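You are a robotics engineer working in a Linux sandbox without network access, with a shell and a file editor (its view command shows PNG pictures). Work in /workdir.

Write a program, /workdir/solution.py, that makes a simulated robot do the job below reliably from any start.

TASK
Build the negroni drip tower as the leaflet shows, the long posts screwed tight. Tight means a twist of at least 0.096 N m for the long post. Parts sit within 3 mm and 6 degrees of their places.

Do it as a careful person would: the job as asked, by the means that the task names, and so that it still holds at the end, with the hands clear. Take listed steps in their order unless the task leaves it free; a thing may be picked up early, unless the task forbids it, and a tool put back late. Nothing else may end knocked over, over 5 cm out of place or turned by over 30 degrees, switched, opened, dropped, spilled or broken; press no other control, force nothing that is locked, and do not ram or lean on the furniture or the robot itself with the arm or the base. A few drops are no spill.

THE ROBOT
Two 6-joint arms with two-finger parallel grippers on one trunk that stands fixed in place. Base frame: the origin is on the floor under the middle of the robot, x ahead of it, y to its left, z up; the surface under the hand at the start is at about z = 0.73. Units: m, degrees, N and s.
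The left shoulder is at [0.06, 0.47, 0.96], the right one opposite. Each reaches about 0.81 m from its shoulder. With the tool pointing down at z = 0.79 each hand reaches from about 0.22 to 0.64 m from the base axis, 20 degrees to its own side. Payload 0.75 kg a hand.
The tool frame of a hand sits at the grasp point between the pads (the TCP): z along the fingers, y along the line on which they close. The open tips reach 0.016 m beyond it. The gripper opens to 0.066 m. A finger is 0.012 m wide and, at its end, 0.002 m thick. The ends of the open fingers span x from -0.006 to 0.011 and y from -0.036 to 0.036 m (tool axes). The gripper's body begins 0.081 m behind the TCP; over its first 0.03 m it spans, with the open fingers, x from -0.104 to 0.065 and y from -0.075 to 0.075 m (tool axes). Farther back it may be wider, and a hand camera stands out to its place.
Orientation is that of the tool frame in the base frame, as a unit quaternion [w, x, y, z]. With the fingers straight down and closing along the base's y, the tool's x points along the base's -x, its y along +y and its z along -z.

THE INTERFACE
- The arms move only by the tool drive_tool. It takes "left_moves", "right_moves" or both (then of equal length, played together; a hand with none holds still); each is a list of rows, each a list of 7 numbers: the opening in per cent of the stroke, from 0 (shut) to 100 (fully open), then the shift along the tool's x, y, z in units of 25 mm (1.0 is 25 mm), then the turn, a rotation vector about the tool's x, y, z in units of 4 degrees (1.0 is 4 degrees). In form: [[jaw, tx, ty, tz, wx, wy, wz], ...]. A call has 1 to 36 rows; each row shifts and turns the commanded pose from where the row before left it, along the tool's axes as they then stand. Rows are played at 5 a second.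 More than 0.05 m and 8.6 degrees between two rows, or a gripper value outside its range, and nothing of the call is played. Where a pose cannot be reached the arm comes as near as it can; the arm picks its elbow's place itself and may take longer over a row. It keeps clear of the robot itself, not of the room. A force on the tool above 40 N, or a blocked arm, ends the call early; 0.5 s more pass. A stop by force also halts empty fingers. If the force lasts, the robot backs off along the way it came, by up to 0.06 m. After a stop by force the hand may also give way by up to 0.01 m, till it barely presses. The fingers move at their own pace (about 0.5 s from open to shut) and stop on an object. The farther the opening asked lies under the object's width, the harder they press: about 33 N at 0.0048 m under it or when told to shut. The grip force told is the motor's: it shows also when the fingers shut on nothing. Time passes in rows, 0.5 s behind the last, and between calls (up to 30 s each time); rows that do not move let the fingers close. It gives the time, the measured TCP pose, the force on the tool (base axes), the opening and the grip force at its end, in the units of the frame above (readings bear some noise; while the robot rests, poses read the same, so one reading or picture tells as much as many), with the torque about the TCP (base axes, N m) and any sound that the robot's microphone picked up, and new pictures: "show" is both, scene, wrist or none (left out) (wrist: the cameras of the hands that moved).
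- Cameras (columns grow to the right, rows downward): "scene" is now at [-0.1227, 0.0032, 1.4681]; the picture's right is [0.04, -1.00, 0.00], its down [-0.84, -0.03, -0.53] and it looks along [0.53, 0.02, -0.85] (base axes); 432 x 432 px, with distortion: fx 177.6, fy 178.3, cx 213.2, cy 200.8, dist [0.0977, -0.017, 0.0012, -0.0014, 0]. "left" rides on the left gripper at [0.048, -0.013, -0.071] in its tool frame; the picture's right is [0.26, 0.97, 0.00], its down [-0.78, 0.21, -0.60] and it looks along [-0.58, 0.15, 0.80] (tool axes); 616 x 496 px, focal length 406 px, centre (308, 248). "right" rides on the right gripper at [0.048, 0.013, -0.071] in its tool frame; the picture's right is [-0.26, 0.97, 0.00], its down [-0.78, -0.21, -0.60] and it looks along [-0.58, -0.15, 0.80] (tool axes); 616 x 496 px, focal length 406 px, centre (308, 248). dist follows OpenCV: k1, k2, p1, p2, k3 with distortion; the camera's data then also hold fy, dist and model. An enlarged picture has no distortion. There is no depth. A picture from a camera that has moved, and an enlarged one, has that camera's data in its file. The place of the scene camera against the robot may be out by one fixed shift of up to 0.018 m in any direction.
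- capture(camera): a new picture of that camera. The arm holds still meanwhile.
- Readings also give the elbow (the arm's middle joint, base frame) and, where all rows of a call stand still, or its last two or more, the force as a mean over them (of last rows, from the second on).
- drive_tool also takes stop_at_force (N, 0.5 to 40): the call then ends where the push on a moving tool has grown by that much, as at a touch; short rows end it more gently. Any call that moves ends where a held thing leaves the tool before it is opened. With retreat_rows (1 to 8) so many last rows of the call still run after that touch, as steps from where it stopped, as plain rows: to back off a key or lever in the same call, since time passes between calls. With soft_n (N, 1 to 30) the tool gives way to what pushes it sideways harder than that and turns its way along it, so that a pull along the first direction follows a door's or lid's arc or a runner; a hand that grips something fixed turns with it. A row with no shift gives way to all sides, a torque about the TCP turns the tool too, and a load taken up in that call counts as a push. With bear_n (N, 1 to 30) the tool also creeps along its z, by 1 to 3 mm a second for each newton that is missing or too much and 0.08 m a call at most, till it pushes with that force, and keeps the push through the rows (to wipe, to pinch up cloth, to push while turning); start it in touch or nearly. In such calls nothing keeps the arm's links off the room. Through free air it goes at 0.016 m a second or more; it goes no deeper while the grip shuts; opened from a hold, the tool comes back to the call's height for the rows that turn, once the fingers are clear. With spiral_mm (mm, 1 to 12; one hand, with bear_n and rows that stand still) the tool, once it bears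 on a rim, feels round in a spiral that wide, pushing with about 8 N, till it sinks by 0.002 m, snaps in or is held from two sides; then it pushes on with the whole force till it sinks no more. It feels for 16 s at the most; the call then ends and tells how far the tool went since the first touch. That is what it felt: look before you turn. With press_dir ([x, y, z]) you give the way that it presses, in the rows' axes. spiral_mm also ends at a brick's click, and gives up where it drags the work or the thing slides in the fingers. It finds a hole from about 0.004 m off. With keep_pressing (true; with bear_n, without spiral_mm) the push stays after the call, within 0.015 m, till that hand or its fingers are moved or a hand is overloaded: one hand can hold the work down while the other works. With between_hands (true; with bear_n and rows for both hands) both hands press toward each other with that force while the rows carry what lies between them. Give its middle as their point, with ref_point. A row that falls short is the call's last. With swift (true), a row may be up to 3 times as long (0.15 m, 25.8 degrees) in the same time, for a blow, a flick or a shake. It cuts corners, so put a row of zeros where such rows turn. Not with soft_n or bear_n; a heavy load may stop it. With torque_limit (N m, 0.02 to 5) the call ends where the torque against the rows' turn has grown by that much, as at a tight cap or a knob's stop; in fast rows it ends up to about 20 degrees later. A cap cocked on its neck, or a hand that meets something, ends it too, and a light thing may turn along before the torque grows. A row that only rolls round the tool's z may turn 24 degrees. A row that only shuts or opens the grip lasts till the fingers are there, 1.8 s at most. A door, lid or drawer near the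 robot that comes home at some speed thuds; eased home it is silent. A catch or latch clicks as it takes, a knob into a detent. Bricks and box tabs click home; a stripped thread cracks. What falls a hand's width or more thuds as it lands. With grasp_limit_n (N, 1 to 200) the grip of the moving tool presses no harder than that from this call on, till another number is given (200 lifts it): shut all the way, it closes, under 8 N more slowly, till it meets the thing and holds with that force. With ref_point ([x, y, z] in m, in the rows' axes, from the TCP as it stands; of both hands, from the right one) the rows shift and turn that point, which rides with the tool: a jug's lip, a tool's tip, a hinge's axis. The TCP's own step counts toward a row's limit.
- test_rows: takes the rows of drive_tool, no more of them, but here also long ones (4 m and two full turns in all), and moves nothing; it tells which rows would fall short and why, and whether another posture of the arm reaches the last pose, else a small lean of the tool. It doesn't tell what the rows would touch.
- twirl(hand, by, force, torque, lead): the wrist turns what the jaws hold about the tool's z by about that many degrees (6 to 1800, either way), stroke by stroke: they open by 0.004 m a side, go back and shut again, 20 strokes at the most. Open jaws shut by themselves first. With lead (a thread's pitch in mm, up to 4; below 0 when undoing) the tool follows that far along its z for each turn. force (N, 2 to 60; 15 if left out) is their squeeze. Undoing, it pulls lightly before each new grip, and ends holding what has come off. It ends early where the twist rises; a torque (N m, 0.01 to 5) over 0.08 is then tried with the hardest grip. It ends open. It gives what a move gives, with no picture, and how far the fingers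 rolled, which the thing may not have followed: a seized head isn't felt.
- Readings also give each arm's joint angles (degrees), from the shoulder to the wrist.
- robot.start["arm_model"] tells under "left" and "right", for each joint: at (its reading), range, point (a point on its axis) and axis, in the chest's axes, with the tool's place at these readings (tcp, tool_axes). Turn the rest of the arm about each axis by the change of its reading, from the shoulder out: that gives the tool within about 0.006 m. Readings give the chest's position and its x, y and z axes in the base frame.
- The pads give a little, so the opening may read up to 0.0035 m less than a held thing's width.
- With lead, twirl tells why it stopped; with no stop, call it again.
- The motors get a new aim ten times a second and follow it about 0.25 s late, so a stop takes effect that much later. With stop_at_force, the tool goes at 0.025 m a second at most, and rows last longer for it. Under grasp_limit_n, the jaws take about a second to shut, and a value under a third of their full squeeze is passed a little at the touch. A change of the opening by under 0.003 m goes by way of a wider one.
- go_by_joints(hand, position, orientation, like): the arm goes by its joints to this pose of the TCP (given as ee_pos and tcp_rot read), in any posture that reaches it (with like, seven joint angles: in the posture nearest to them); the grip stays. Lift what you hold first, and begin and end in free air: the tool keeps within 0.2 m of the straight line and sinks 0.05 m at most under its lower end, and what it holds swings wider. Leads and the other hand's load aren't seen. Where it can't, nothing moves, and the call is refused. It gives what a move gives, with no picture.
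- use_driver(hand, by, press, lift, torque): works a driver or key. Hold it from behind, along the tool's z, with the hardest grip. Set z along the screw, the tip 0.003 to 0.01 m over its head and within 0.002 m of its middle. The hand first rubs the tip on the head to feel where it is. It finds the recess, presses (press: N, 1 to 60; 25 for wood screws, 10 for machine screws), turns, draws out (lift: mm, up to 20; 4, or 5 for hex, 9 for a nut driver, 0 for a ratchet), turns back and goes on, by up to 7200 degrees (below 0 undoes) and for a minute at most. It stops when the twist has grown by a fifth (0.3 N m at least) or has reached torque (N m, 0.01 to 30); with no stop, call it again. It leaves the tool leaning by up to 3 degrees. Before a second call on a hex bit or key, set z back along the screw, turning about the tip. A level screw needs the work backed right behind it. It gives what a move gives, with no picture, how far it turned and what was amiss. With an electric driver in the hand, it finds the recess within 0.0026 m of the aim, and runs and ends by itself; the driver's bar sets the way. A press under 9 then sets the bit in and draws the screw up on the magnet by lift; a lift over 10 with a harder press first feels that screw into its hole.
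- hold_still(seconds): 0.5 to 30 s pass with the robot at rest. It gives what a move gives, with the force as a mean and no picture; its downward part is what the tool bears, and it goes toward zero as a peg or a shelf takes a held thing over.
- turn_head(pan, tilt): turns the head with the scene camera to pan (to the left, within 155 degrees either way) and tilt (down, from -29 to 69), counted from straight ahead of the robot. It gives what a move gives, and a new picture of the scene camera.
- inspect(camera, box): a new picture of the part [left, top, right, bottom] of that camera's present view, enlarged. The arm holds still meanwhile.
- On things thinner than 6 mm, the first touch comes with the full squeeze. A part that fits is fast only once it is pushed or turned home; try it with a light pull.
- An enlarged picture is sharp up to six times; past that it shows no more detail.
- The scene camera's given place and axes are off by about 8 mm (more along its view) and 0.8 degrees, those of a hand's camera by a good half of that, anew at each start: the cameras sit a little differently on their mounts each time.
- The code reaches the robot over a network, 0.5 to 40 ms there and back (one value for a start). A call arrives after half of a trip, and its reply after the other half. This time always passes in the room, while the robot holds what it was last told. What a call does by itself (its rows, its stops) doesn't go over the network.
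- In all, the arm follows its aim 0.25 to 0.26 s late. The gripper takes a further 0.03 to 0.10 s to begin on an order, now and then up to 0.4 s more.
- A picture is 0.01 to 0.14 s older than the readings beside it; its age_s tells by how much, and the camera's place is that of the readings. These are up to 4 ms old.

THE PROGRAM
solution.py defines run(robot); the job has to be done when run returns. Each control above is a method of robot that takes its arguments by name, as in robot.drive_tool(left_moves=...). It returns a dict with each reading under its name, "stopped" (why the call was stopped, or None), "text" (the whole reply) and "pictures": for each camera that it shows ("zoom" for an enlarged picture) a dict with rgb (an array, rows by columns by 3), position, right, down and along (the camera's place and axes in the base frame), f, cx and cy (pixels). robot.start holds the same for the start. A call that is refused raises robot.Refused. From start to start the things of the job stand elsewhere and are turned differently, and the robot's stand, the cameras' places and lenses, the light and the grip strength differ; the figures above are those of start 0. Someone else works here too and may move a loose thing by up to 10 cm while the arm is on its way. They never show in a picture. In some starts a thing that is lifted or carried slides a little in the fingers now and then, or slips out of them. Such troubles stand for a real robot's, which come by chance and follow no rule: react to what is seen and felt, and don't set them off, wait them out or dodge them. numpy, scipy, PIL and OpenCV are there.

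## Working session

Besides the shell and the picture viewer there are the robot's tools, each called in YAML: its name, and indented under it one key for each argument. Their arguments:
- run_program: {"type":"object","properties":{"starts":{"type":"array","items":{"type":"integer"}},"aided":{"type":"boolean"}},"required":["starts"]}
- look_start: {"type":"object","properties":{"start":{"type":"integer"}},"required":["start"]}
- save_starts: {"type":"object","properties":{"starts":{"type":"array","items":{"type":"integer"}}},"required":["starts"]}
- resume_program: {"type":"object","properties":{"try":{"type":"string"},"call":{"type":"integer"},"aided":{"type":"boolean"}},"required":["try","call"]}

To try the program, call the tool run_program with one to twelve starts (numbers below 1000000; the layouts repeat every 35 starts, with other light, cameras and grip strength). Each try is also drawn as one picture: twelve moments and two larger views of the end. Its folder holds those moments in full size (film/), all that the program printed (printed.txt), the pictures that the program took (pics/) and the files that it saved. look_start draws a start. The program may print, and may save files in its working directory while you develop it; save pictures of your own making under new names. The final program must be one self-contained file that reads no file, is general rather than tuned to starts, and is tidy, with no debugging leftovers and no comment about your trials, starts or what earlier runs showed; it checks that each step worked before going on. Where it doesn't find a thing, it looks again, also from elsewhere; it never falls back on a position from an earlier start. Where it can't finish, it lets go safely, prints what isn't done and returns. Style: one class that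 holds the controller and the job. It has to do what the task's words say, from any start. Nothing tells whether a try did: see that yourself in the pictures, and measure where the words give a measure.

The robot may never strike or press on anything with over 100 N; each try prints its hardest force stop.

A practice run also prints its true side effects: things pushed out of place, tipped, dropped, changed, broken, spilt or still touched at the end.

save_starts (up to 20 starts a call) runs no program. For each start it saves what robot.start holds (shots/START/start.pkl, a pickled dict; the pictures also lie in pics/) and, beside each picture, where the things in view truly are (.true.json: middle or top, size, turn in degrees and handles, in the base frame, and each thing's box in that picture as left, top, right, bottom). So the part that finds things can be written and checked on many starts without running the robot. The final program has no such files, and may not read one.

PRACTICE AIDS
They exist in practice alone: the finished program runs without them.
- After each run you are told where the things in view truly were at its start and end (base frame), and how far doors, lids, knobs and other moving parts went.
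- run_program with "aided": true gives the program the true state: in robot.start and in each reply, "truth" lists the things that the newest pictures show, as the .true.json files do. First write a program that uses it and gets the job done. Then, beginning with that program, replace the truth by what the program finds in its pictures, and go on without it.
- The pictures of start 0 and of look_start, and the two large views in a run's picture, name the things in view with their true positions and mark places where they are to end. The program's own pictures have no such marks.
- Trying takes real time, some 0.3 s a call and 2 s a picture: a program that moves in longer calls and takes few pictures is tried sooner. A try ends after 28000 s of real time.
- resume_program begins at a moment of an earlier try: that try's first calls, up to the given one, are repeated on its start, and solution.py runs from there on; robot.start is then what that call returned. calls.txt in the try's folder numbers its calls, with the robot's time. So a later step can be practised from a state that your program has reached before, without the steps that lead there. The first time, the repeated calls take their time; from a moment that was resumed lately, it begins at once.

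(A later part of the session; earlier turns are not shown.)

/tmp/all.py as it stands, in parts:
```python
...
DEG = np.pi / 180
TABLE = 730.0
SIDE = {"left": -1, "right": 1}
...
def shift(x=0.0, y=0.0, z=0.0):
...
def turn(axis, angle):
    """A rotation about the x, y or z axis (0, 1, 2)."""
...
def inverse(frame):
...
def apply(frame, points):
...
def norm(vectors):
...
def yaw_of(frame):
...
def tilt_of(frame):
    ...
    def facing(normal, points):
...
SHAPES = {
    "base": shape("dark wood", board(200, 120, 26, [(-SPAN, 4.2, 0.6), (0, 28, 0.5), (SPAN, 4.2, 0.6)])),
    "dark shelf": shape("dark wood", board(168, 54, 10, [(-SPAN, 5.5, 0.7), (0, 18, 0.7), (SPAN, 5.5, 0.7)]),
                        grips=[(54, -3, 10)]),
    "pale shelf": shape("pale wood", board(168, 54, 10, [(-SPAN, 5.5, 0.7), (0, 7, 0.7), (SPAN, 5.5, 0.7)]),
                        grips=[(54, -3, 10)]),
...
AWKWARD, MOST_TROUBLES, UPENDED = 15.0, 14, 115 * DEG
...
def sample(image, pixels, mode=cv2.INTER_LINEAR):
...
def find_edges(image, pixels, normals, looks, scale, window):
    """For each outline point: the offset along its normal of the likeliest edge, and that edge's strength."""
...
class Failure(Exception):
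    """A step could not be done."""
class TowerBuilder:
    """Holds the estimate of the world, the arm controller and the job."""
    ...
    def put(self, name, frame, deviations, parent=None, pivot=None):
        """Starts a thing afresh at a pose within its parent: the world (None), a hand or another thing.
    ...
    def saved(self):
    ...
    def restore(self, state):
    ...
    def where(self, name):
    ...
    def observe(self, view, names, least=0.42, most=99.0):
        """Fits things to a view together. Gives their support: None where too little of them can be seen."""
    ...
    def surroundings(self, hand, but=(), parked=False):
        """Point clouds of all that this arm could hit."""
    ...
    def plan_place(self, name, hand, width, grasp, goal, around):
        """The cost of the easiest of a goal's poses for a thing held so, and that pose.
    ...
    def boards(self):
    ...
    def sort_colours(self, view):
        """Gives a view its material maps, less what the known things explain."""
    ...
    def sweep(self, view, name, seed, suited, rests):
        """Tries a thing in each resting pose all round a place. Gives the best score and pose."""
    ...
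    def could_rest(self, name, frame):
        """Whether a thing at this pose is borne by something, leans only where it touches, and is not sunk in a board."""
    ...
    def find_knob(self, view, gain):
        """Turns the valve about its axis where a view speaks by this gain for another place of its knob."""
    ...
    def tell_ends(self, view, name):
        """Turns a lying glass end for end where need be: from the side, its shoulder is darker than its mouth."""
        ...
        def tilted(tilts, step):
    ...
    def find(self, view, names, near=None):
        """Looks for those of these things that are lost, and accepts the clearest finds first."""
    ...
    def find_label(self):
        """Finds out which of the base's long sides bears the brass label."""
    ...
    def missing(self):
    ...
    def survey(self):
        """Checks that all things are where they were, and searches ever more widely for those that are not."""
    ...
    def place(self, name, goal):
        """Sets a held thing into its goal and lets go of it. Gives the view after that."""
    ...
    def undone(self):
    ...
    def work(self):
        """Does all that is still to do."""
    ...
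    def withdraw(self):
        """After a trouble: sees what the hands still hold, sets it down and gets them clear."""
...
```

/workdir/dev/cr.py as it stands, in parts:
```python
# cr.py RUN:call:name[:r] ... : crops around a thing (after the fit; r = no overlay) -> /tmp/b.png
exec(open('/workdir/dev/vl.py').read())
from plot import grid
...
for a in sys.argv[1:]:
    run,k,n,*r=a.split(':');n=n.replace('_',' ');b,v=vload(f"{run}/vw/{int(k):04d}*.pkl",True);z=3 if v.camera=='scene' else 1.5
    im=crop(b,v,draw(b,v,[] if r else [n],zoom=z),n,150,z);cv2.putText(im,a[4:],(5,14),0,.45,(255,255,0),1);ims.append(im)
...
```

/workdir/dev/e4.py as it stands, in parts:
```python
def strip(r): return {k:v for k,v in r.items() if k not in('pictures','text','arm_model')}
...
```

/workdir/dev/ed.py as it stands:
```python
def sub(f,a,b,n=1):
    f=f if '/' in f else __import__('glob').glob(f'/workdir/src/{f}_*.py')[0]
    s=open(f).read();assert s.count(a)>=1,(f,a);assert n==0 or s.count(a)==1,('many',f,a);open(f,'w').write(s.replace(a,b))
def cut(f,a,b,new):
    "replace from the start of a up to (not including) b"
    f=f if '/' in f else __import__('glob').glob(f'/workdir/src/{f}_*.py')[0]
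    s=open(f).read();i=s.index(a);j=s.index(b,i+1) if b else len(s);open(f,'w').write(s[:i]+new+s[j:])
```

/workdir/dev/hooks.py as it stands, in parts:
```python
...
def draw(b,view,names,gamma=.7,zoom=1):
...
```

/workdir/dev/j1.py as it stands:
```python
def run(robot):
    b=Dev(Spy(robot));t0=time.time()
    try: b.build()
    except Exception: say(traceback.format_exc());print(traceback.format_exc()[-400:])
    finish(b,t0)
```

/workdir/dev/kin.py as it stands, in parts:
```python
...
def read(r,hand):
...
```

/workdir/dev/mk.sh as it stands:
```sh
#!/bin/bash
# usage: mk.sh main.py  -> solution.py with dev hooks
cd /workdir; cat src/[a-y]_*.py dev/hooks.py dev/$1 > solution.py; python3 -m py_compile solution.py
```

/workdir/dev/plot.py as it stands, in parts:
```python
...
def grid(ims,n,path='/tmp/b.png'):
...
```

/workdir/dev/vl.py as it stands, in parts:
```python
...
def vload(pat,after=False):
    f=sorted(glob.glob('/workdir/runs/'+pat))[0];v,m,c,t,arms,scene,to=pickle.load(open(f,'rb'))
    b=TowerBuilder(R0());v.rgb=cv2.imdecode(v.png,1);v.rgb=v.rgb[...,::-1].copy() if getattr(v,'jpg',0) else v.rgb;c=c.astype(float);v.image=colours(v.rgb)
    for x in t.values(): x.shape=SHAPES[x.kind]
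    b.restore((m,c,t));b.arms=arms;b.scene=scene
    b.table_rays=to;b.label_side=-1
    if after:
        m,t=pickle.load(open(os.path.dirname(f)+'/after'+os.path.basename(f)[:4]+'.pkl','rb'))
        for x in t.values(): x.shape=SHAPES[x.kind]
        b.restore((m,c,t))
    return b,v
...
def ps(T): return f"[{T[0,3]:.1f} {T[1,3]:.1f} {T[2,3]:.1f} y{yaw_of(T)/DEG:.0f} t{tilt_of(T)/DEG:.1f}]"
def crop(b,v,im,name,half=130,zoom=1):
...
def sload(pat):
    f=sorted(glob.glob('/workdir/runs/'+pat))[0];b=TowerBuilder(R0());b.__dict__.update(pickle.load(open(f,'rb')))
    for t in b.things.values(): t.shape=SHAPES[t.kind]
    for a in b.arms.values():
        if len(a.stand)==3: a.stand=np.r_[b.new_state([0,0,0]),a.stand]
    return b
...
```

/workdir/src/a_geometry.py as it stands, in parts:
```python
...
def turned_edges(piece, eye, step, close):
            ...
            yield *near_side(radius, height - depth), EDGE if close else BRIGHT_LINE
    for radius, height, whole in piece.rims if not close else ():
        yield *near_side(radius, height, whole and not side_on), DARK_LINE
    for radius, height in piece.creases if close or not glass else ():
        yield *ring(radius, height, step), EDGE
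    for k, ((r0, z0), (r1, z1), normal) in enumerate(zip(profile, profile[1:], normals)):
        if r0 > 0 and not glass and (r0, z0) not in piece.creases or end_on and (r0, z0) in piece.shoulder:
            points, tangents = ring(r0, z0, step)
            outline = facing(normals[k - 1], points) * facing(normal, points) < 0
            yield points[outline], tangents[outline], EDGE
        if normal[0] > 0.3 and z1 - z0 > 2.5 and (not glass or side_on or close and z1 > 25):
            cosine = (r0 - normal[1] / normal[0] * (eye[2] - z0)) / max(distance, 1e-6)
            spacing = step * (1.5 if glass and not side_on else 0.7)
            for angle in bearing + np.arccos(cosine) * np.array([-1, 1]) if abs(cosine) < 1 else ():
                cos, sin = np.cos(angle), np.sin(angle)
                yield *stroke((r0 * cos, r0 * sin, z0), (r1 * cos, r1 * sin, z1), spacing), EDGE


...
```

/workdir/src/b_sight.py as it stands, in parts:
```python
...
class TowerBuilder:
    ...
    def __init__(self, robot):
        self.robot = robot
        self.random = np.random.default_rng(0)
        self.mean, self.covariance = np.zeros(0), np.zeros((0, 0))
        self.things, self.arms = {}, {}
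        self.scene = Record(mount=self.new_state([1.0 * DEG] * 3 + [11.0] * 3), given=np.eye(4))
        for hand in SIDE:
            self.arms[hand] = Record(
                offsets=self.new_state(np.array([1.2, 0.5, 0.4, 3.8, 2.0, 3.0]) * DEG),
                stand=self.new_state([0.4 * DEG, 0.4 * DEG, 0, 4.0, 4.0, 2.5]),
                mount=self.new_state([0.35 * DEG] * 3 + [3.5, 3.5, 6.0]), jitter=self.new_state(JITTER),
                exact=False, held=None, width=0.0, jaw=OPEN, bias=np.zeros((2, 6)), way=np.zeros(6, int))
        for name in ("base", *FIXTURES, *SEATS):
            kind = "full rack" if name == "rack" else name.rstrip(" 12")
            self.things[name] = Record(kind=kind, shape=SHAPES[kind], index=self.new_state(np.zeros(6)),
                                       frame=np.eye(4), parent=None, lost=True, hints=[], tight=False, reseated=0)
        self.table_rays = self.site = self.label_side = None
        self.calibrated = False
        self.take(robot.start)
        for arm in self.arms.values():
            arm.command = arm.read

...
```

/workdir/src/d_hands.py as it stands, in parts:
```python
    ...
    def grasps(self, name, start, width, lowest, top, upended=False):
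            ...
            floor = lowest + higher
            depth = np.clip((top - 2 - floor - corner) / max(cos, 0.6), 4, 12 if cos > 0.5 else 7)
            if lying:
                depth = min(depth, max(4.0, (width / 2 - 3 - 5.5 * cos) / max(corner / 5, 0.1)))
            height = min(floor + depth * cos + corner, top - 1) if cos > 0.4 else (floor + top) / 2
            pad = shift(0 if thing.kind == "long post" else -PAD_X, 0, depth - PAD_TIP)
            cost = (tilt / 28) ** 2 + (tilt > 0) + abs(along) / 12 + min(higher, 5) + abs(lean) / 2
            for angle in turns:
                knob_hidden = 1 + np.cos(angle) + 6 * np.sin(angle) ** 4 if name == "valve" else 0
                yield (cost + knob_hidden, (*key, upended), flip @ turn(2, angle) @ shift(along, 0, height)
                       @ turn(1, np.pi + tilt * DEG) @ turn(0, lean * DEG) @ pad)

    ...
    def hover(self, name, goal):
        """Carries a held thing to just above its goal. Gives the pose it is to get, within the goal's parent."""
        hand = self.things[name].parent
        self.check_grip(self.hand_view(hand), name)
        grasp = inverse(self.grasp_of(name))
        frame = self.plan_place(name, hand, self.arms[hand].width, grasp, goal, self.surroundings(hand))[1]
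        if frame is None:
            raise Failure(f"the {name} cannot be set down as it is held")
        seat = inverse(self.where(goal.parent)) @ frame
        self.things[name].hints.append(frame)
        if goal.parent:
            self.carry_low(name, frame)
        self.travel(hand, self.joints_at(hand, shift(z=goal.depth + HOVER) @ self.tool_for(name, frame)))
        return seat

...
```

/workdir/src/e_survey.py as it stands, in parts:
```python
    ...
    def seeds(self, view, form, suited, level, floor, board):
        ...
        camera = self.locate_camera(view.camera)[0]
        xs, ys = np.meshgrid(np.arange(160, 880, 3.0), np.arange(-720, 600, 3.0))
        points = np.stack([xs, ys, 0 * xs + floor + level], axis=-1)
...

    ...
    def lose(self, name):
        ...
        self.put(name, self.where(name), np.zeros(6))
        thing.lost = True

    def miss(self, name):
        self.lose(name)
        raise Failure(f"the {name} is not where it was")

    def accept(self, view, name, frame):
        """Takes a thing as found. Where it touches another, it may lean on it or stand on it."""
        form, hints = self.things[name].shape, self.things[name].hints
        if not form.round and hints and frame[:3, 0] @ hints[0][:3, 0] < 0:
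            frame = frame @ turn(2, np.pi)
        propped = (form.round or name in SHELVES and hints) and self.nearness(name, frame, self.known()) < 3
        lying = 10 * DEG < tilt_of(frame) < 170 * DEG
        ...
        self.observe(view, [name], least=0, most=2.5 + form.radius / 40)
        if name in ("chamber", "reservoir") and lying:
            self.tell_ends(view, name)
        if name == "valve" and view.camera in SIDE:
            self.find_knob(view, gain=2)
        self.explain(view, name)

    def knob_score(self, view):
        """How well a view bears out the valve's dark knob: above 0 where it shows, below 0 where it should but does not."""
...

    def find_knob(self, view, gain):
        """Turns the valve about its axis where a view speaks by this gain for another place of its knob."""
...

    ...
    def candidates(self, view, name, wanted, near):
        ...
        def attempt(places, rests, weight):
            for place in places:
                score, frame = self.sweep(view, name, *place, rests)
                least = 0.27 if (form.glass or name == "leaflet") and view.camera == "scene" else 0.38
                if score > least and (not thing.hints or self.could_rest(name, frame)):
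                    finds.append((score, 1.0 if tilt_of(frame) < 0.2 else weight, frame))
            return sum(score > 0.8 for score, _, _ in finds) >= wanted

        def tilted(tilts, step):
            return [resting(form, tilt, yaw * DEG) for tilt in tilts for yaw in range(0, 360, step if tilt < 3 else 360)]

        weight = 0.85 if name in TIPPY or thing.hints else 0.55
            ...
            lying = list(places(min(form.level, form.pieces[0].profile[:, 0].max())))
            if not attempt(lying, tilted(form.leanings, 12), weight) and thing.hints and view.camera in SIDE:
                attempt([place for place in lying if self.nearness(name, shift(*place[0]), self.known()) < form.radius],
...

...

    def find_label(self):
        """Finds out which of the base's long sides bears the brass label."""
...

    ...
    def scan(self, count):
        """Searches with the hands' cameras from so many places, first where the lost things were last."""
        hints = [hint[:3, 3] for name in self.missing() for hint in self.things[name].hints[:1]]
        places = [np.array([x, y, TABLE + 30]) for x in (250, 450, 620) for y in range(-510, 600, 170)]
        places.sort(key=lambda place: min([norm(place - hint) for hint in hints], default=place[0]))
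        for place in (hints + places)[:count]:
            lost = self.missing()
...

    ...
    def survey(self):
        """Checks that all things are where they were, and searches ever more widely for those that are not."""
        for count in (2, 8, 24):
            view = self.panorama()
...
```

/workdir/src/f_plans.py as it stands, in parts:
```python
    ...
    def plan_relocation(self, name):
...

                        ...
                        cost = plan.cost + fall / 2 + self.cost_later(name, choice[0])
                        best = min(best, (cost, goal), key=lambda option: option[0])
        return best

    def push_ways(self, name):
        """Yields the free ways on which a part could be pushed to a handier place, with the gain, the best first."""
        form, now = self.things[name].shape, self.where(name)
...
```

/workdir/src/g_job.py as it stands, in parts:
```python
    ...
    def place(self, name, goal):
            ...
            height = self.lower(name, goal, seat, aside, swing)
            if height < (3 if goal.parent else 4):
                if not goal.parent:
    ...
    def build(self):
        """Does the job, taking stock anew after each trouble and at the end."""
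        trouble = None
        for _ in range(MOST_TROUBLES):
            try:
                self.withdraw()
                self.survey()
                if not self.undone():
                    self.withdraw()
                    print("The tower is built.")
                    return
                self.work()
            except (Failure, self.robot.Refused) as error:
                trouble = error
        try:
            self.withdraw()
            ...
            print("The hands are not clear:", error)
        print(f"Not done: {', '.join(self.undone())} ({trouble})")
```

View /tmp/b.png

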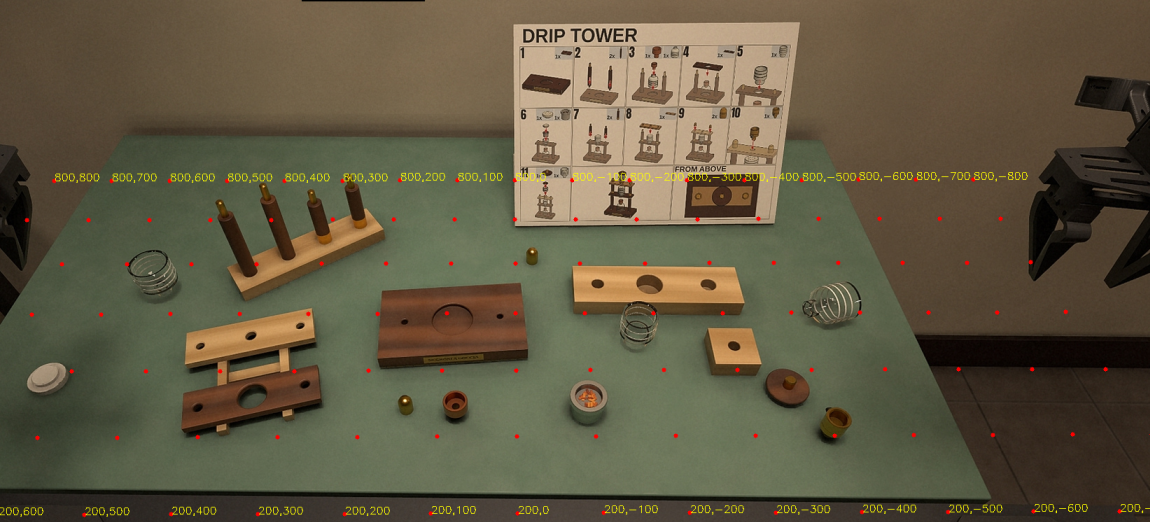

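```bash
cd /workdir && cat > /tmp/e.py <<'EOF'
exec(open('/workdir/dev/ed.py').read())
sub('a','''            outline = facing(normals[k - 1], points) * facing(normal, points) < 0
''','''            sides = facing(normals[k - 1], points), facing(normal, points)
            underside = min(normals[k - 1][1], normal[1]) < -0.9 and not glass
            outline = (np.maximum(*sides) > 0) & ((np.minimum(*sides) < 0) | underside)
''')
sub('b','lost=True, hints=[], tight=False, reseated=0)','lost=True, hints=[], decoys=[],\n                                       tight=False, reseated=0)')
sub('e','np.arange(-720, 600, 3.0)','np.arange(-720, 780, 3.0)')
sub('e','''        if name in ("chamber", "reservoir") and lying:
            self.tell_ends(view, name)
''','''        if name in ("chamber", "reservoir") and lying:
            self.tell_ends(view, name)
        if form.round and not form.glass and name != "valve" and hints and view.camera in SIDE:
            self.try_reversed(view, name, [lean, lean, 0, 5, 5, 2])
''')
cut('e','''    def knob_score(self''','''    def find_knob(''','''    def evidence(self, view, outline, chosen=slice(None)):
        """How many of an outline's points a view bears out, less those that it does not."""
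        trace = self.trace(view, outline)
        offsets, strength = find_edges(view.image, trace.pixels[chosen], trace.normals[chosen], outline.looks[chosen],
                                       outline.scale, 2 + int(outline.scale / 2))
        return np.sum(np.minimum(strength / 0.08, 1) / (1 + (offsets / outline.scale * 1.2) ** 2) - 0.45)

    def try_reversed(self, view, name, deviations):
        """Fits a standing or lying part end for end as well, and keeps the fit that the view bears out better."""
        form, frame, state = self.things[name].shape, self.where(name), self.saved()
        standing = abs(frame[2, 2]) > 0.98 and max(form.leanings, default=0) > 3
        if standing or abs(frame[2, 2]) < 0.15:
            before = self.evidence(view, self.outline(view, name))
            self.put(name, frame @ shift(z=form.height if standing else sum(form.band)) @ turn(0, np.pi), deviations)
            self.observe(view, [name], least=0, most=8)
            if self.evidence(view, self.outline(view, name)) < before + 3:
                self.restore(state)

    def knob_score(self, view):
        """How well a view bears out the valve's dark knob: above 0 where it shows, below 0 where it should but does not."""
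        outline = self.outline(view, "valve")
        head = outline.points[:, 0] > 21
        if apply(self.where("valve"), (22, 0, 24))[2] < TABLE:
            return -20.0
        if head.sum() < 6:
            return 0.0
        score, pixels = self.evidence(view, outline, outline.points[:, 0] > 15.5), self.trace(view, outline).pixels[head]
        brightness, _, yellow, _ = np.median(sample(view.image, (pixels + pixels.mean(0))[None] / 2)[0], axis=0)
        return score if brightness < np.log(115) and yellow < 0.8 else min(score, 0) - 8

''')
sub('e','''                score, frame = self.sweep(view, name, *place, rests)
                least = 0.27 if (form.glass or name == "leaflet") and view.camera == "scene" else 0.38
                if score > least and (not thing.hints or self.could_rest(name, frame)):
                    finds.append((score, 1.0 if tilt_of(frame) < 0.2 else weight, frame))
''','''                score, frame = self.sweep(view, name, *place, rests)
                least = 0.27 if (form.glass or name == "leaflet") and view.camera == "scene" else 0.38
                if middles:
                    score -= np.clip((min(norm((place[0] - middle)[:2]) for middle in middles) - 130) / 1000, 0, 0.15)
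                if view.camera == "scene" and any(norm((place[0] - decoy)[:2]) < 45 for decoy in thing.decoys):
                    score /= 2
                if score > least and (not thing.hints or self.could_rest(name, frame)):
                    finds.append((score, 1.0 if tilt_of(frame) < 0.2 else weight, frame))
''')
sub('e','tilted(form.leanings, 12)','tilted(form.leanings, 12 if form.radius < 45 else 5)')
cut('e','''            thing.lost = True
            self.sort_colours(view)''','''    def find_label(''','''            thing.lost = True
            self.sort_colours(view)
            self.find(view, [name], near=before)
            change = inverse(before) @ self.where(name)
            agreed = not thing.lost and norm(apply(change, form.centre) - form.centre) < 5 and tilt_of(change) < 8 * DEG
            if thing.lost or agreed and (name != "valve" or abs(yaw_of(change)) < 12 * DEG and self.knob_score(view) > 2.5):
                break
        if not agreed:
            thing.lost = True
            thing.decoys.append(apply(before, form.centre))

''')
sub('e','''        hints = [hint[:3, 3] for name in self.missing() for hint in self.things[name].hints[:1]]
        places = [np.array([x, y, TABLE + 30]) for x in (250, 450, 620) for y in range(-510, 600, 170)]
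''','''        hints = [hint[:3, 3] for name in self.missing() for hint in self.things[name].hints[:1]]
        hints += [decoy for name in self.missing() for decoy in self.things[name].decoys[-1:]]
        places = [np.array([x, y, TABLE + 30]) for x in (250, 450, 620) for y in range(-510, 700, 170)]
''')
sub('e','for count in (2, 8, 24):','for count in (2, 8, 28):')
sub('g','if height < (3 if goal.parent else 4):','if height < (3 if goal.parent else 4 + 2 * attempt):')
sub('d','''        frame = self.plan_place(name, hand, self.arms[hand].width, grasp, goal, self.surroundings(hand))[1]
        if frame is None:
            raise Failure(f"the {name} cannot be set down as it is held")
''','''        for fall in (0,) if goal.parent else (0, 4, 9):
            raised = Record(depth=goal.depth, frames=[shift(z=fall) @ frame for frame in goal.frames])
            frame = self.plan_place(name, hand, self.arms[hand].width, grasp, raised, self.surroundings(hand))[1]
            if frame is not None:
                break
        else:
            raise Failure(f"the {name} cannot be set down as it is held")
''')
EOF
python3 /tmp/e.py; python3 - <<'EOF'
import re
s=open('/workdir/dev/vl.py').read()
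s=s.replace("    for x in t.values(): x.shape=SHAPES[x.kind]\n    b.restore((m,c,t));b.arms","    for x in t.values(): x.shape=SHAPES[x.kind];x.decoys=[]\n    b.restore((m,c,t));b.arms")
s=s.replace("    for t in b.things.values(): t.shape=SHAPES[t.kind]\n    for a in","    for t in b.things.values(): t.shape=SHAPES[t.kind];t.decoys=getattr(t,'decoys',[])\n    for a in")
open('/workdir/dev/vl.py','w').write(s)
EOF
cat > dev/x1.py <<'EOF'
# x1.py RUN:call:name ... : redo an examine view as a stray -> /tmp/b.png
exec(open('/workdir/dev/vl.py').read())
from plot import grid
ims=[];old=TowerBuilder.evidence
def ev(s,v,o,*a):
    r=old(s,v,o,*a)
    if not a: print('   ev t%.0f %.0f/%d'%(tilt_of(s.where(o.name))/DEG,r,len(o.points)),end='')
    return r
TowerBuilder.evidence=ev
for a in sys.argv[1:]:
    run,k,n=a.split(':');n=n.replace('_',' ');b,v=vload(f"{run}/vw/{int(k):04d}*.pkl");T=b.where(n);th=b.things[n]
    th.hints=th.hints or [T];th.lost=True;b.observe(v,b.boards(),least=.6);b.sort_colours(v);t=time.process_time();print(a,end='');b.find(v,[n],near=T)
    print('  ->',th.lost,ps(b.where(n)),'%.0fs'%(time.process_time()-t),flush=True)
    im=crop(b,v,draw(b,v,[n],zoom=1 if 'post' in n else 1.5),n,150,1 if 'post' in n else 1.5);cv2.putText(im,a[4:],(5,14),0,.45,(255,255,0),1);ims.append(im)
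grid(ims,6)
EOF
OMP_NUM_THREADS=1 python3 dev/x1.py 038_start3:{117,119,140,142}:spreader 038_start5:{303,305,327,329,331,333}:spreader 038_start12:{127,153}:spreader 038_start0:{389,395}:spreader 037_start17:{308,310,312,314,334,336,338,340}:long_post_2 038_start12:217:basket 038_start5:138:basket
```

```text
038_start3:117:spreader   ev t0 23/151   ev t180 71/259  -> False [413.0 -461.6 745.6 y0 t179.9] 0s
038_start3:119:spreader   ev t0 38/142   ev t180 75/261  -> False [413.1 -461.8 745.2 y0 t180.0] 0s
038_start3:140:spreader   ev t0 60/129   ev t180 27/201  -> False [425.9 -535.1 730.0 y0 t0.2] 0s
038_start3:142:spreader   ev t0 67/144   ev t180 35/251  -> False [425.7 -534.9 730.1 y0 t0.2] 0s
038_start5:303:spreader   ev t0 28/137   ev t180 54/234  -> False [568.9 -480.1 745.4 y-0 t180.0] 0s
038_start5:305:spreader   ev t0 14/96   ev t180 61/187  -> False [568.3 -480.6 745.6 y-0 t179.9] 0s
038_start5:327:spreader   ev t0 40/175   ev t180 119/311  -> False [530.6 -471.0 744.7 y-0 t179.9] 0s
038_start5:329:spreader   ev t0 43/190   ev t180 88/284  -> False [532.1 -469.4 746.0 y0 t180.0] 0s
038_start5:331:spreader   ev t0 17/137   ev t180 59/236  -> False [531.4 -470.8 745.1 y-0 t180.0] 0s
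038_start5:333:spreader   ev t0 9/144   ev t180 61/244  -> False [531.3 -470.8 744.9 y0 t180.0] 0s
038_start12:127:spreader   ev t0 25/135   ev t180 52/229  -> False [521.5 -559.3 745.1 y0 t179.9] 0s
038_start12:153:spreader   ev t0 69/147   ev t180 36/257  -> False [349.3 -580.5 730.1 y-0 t0.2] 0s
038_start0:389:spreader   ev t180 118/312   ev t0 73/179  -> False [468.6 595.1 745.0 y-105 t180.0] 0s
038_start0:395:spreader   ev t0 17/143   ev t180 48/242  -> False [468.3 595.0 744.9 y-0 t179.9] 0s
037_start17:308:long_post_2   ev t90 93/196   ev t90 75/206  -> False [609.7 288.7 739.9 y-33 t89.8] 4s
037_start17:310:long_post_2   ev t90 90/196   ev t90 65/202  -> False [609.5 288.4 740.0 y14 t89.8] 2s
037_start17:312:long_post_2   ev t89 84/198   ev t92 62/202  -> False [608.9 288.6 740.2 y-96 t88.6] 3s
037_start17:314:long_post_2   ev t91 81/184   ev t88 60/178  -> False [609.3 289.2 741.1 y-136 t90.9] 3s
037_start17:334:long_post_2   ev t90 82/172   ev t90 70/194  -> False [609.8 288.9 739.8 y152 t90.3] 6s
037_start17:336:long_post_2   ev t90 86/185   ev t90 70/180  -> False [609.3 288.5 739.6 y46 t89.8] 3s
037_start17:338:long_post_2   ev t96 54/190   ev t87 56/187  -> False [608.7 287.7 752.3 y166 t95.9] 3s
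037_start17:340:long_post_2   ev t90 88/186   ev t90 68/187  -> False [609.4 288.8 740.4 y-124 t90.3] 2s
038_start12:217:basket   ev t180 41/164   ev t0 13/203  -> False [481.8 538.2 767.0 y180 t179.9] 1s
038_start5:138:basket   ev t180 74/212   ev t0 18/87  -> False [444.4 -509.5 766.9 y-180 t179.9] 1s
```

```bash
cd /workdir && L=$(python3 - <<'EOF'
import glob,re
out=[]
for f in sorted(glob.glob('runs/037_start*/log.txt'))+sorted(glob.glob('runs/038_start*/log.txt')):
    for l in open(f):
        m=re.match(r'  ex (\d+) (basket|funnel|spreader|finial 1) .* t\d+/(0|90|8\d)$',l.strip('\n'))
        if m and (m[2]!='finial 1' or m[3]!='0'): out.append(f"{f.split('/')[1]}:{m[1]}:{m[2].replace(' ','_')}")
print(*out)
EOF
); OMP_NUM_THREADS=1 python3 dev/x1.py $L | sed 's/-> False//;s/_start/_/' | cut -c1-110
```

```text
037_1:56:funnel   ev t0 90/205   ev t180 29/201   [413.0 -432.8 730.0 y0 t0.0] 1s
037_1:60:spreader   ev t0 60/137   ev t180 33/240   [291.8 -183.3 730.0 y-0 t0.1] 0s
037_1:75:basket   ev t0 51/286   ev t180 -6/283   [314.5 -28.4 730.0 y-0 t0.2] 6s
037_1:142:basket   [510.7 402.1 745.7 y125 t81.0] 0s
037_11:67:basket   ev t0 81/284   ev t180 -2/274   [370.1 -121.0 730.0 y0 t0.1] 2s
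037_11:69:spreader   ev t1 66/129   ev t179 37/246   [349.4 -1.6 730.7 y-0 t0.7] 2s
037_11:71:funnel   ev t1 67/173   ev t172 14/156   [317.1 15.5 727.3 y-0 t1.5] 0s
037_12:64:spreader   ev t0 77/156   ev t180 43/271   [326.8 -251.1 730.3 y0 t0.1] 0s
037_12:70:funnel   ev t0 62/175   ev t180 10/165   [321.8 -49.4 730.2 y-0 t0.1] 0s
037_12:78:basket   ev t0 58/243   ev t180 13/241   [462.4 144.3 730.1 y-0 t0.0] 1s
037_12:116:funnel   ev t91 100/232   ev t92 67/238   [322.8 -59.6 744.5 y3 t90.8] 0s
037_12:637:spreader   ev t0 78/158   ev t180 46/282   [337.0 -230.3 730.0 y-0 t0.1] 0s
037_13:55:basket   ev t0 53/253   ev t180 -6/250   [346.3 -399.6 730.1 y0 t0.0] 3s
037_13:63:spreader   ev t0 69/139   ev t180 39/246   [279.9 -168.3 730.0 y0 t0.0] 0s
037_13:67:funnel   ev t0 84/194   ev t180 7/187   [522.9 -94.6 730.0 y0 t0.1] 0s
037_13:447:spreader   ev t0 74/151   ev t180 42/262   [284.6 -166.0 730.1 y-0 t0.1] 0s
037_13:467:spreader   ev t0 70/144   ev t180 40/247   [349.0 -216.6 730.0 y0 t0.1] 0s
037_14:70:basket   ev t0 45/259   ev t180 -2/250   [300.3 -230.3 730.0 y0 t0.0] 2s
037_14:74:spreader   ev t0 73/154   ev t180 45/268   [281.5 -86.5 730.3 y-0 t0.3] 0s
037_14:87:funnel   ev t0 75/207   ev t180 25/199   [608.4 77.5 729.9 y0 t0.1] 1s
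037_16:64:spreader   ev t0 62/134   ev t180 33/229   [382.7 -222.7 730.2 y0 t0.1] 0s
037_16:68:basket   ev t0 75/296   ev t180 2/290   [293.8 -211.6 730.0 y-0 t0.0] 3s
037_16:70:funnel   ev t0 77/184   ev t180 13/176   [612.8 -171.0 730.0 y-0 t0.0] 0s
037_16:402:funnel   ev t1 76/195   ev t176 14/187   [340.9 22.2 798.6 y48 t1.2] 0s
037_17:58:funnel   ev t0 75/191   ev t180 11/187   [610.4 -387.3 729.9 y-0 t0.0] 0s
037_17:64:spreader   ev t0 66/139   ev t180 37/246   [313.6 -252.0 730.1 y-0 t0.1] 0s
037_17:77:basket   ev t0 60/251   ev t180 4/243   [623.0 32.1 729.8 y-0 t0.1] 0s
037_17:839:finial_1   ev t87 30/66   ev t91 10/67   [434.1 -163.6 734.5 y158 t87.0] 0s
037_17:866:finial_1   ev t87 28/66   ev t92 8/67   [420.9 -238.9 734.9 y167 t87.4] 0s
037_18:58:funnel   ev t0 69/172   ev t180 4/170   [511.2 -407.0 730.0 y0 t0.0] 0s
037_18:70:basket   ev t0 56/273   ev t180 -4/271   [405.8 -223.7 730.1 y-0 t0.1] 1s
037_18:76:spreader   ev t0 58/128   ev t180 29/222   [433.3 19.3 730.0 y0 t0.1] 0s
038_0:66:basket   ev t0 57/257   ev t180 7/256   [336.6 -89.4 730.0 y-0 t0.0] 0s
038_0:73:spreader   ev t1 51/140   ev t178 26/242   [589.2 76.5 729.6 y0 t0.8] 0s
038_0:75:funnel   ev t0 86/214   ev t180 29/209   [333.5 77.6 730.3 y0 t0.1] 1s
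038_12:66:spreader   ev t0 72/154   ev t180 44/267   [326.8 -251.2 730.0 y0 t0.1] 0s
038_12:72:funnel   ev t0 72/181   ev t180 10/175   [322.2 -49.7 730.0 y0 t0.0] 0s
038_12:80:basket   ev t0 62/277   ev t180 -3/276   [461.6 144.1 730.2 y0 t0.1] 0s
038_12:153:spreader   ev t0 69/147   ev t180 36/257   [349.3 -580.5 730.1 y-0 t0.2] 0s
038_12:176:basket   ev t83 51/247   ev t96 21/245   [480.1 518.3 747.5 y12 t83.4] 0s
038_12:238:basket   ev t82 52/294   ev t97 23/254   [481.0 527.8 747.1 y4 t82.4] 1s
038_13:56:basket   ev t0 48/249   ev t180 2/247   [345.8 -399.2 730.2 y0 t0.1] 3s
038_13:64:spreader   ev t0 70/144   ev t180 38/250   [279.6 -168.2 730.0 y0 t0.1] 0s
038_13:68:funnel   ev t0 74/188   ev t180 13/180   [522.6 -94.1 730.0 y0 t0.0] 0s
038_13:219:funnel   ev t91 78/180   ev t89 47/189   [455.1 -408.1 744.9 y-165 t91.0] 0s
038_13:242:funnel   ev t91 79/176   ev t89 52/190   [489.7 -493.1 744.0 y31 t90.7] 0s
038_3:60:spreader   ev t0 78/160   ev t180 47/281   [405.0 -421.0 730.0 y-0 t0.1] 0s
038_3:62:funnel   ev t0 78/204   ev t180 23/194   [608.9 -236.7 730.1 y0 t0.1] 1s
038_3:76:basket   ev t0 44/260   ev t180 -28/252   [319.6 124.2 730.0 y-0 t0.0] 1s
038_3:142:spreader   ev t0 67/144   ev t180 35/251   [425.7 -534.9 730.1 y0 t0.2] 0s
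038_5:55:spreader   ev t0 71/145   ev t180 40/253   [602.2 -406.4 730.0 y-0 t0.0] 0s
038_5:63:basket   ev t0 64/256   ev t180 -17/253   [298.4 -132.9 730.0 y0 t0.1] 1s
038_5:65:funnel   ev t0 93/213   ev t180 27/204   [528.2 -88.6 730.0 y-0 t0.0] 6s
038_5:102:basket   ev t82 92/300   ev t98 35/289   [502.0 -512.5 748.0 y179 t81.8] 1s
038_5:159:basket   ev t84 108/271   ev t96 45/274   [445.9 -528.0 747.7 y175 t83.8] 0s
038_6:62:basket   ev t0 89/288   ev t180 -11/287   [404.4 -367.0 730.0 y0 t0.1] 1s
038_6:64:funnel   ev t0 71/188   ev t180 13/181   [484.6 -199.5 730.1 y0 t0.1] 0s
038_6:66:spreader   ev t0 69/151   ev t180 32/264   [399.7 -184.5 730.3 y-0 t0.4] 0s
038_6:107:funnel   ev t90 92/219   ev t90 59/236   [463.2 -410.0 744.2 y-165 t90.3] 0s
038_6:128:funnel   ev t91 94/218   ev t89 68/230   [483.0 -414.7 744.5 y120 t90.9] 0s
```

```bash
cd /workdir && cat > /tmp/e.py <<'EOF'
exec(open('/workdir/dev/ed.py').read())
sub('e','name != "valve" and hints and view.camera in SIDE:','name != "valve" and view.camera in SIDE:')
sub('d','1 + np.cos(angle) + 6 * np.sin(angle) ** 4 if','1 + np.cos(angle) + (90 if upended else 6) * np.sin(angle) ** 4 if')
sub('f','''                        best = min(best, (cost, goal), key=lambda option: option[0])
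        return best
''','''                        best = min(best, (cost, goal), key=lambda option: option[0])
            if best[0] < 30:
                break
        return best
''')
cut('g','''        trouble = None
        for _ in range(MOST_TROUBLES):''','''        try:
            self.withdraw()
        except (Failure, self.robot.Refused) as error:
            print("The hands''','''        trouble = None
        for _ in range(MOST_TROUBLES):
            try:
                self.withdraw()
                self.survey()
                if not self.undone():
                    self.withdraw()
                    print("The tower is built.")
                    return
                self.work()
            except (Failure, self.robot.Refused) as error:
                trouble = error
''')
sub('g','''print(f"Not done: {', '.join(self.undone())} ({trouble})")''','''print(f"Not done: {', '.join(self.undone()) or 'the last check'} ({trouble})")''')
EOF
python3 /tmp/e.py; dev/mk.sh j1.py; python3 dev/lint.py; cat dev/fake.py | head -20
```

```text
undefined set()
no attr set() unused methods set()
unused top set() lines 2342 long 4
# kinematic stand-in for dry runs: python3 fake.py START
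import sys,pickle,os,numpy as np
os.makedirs('/tmp/dry',exist_ok=True);os.chdir('/tmp/dry')
exec(open('/workdir/solution.py').read())
class R:
    class Refused(Exception): pass
    def __init__(s,k):
        s.start=pickle.load(open(f'/workdir/shots/{k}/start.pkl','rb'));s.T={};s.g={h:66 for h in SIDE};s.width=20
        for h in SIDE: s.T[h]=pose(Rotation.from_quat(np.roll(s.start[h+'_tcp_rot'],-1)).as_matrix(),1000*np.array(s.start[h+'_ee_pos']))
    def rep(s,pic=None):
        r=dict(stopped=None,text='',time_s=0)
        for h in SIDE:
            q=joints_for(h,s.T[h]);T=links(h,q+joint_lag(q).mean(0))[-1]
            r.update({h+'_ee_pos':T[:3,3]/1e3,h+'_tcp_rot':np.roll(Rotation.from_matrix(T[:3,:3]).as_quat(),1),h+'_finger_gap':s.g[h]/1e3,h+'_finger_force':0,h+'_force':[0,0,0],h+'_torque':[0,0,.2]})
            if pic==h: C=T@CAMERA_ON_HAND[h];r['pictures']={h:dict(rgb=np.zeros((496,616,3),np.uint8),right=C[:3,0],down=C[:3,1],along=C[:3,2],position=C[:3,3]/1e3,f=405.5,cx=308,cy=248)}
        return r
    def go_by_joints(s,hand,position,orientation,like): s.T[hand]=pose(Rotation.from_quat(np.roll(orientation,-1)).as_matrix(),1000*np.array(position));return s.rep()
    def drive_tool(s,show=None,**k):
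        for h in SIDE:
            if h+'_moves' in k:
```

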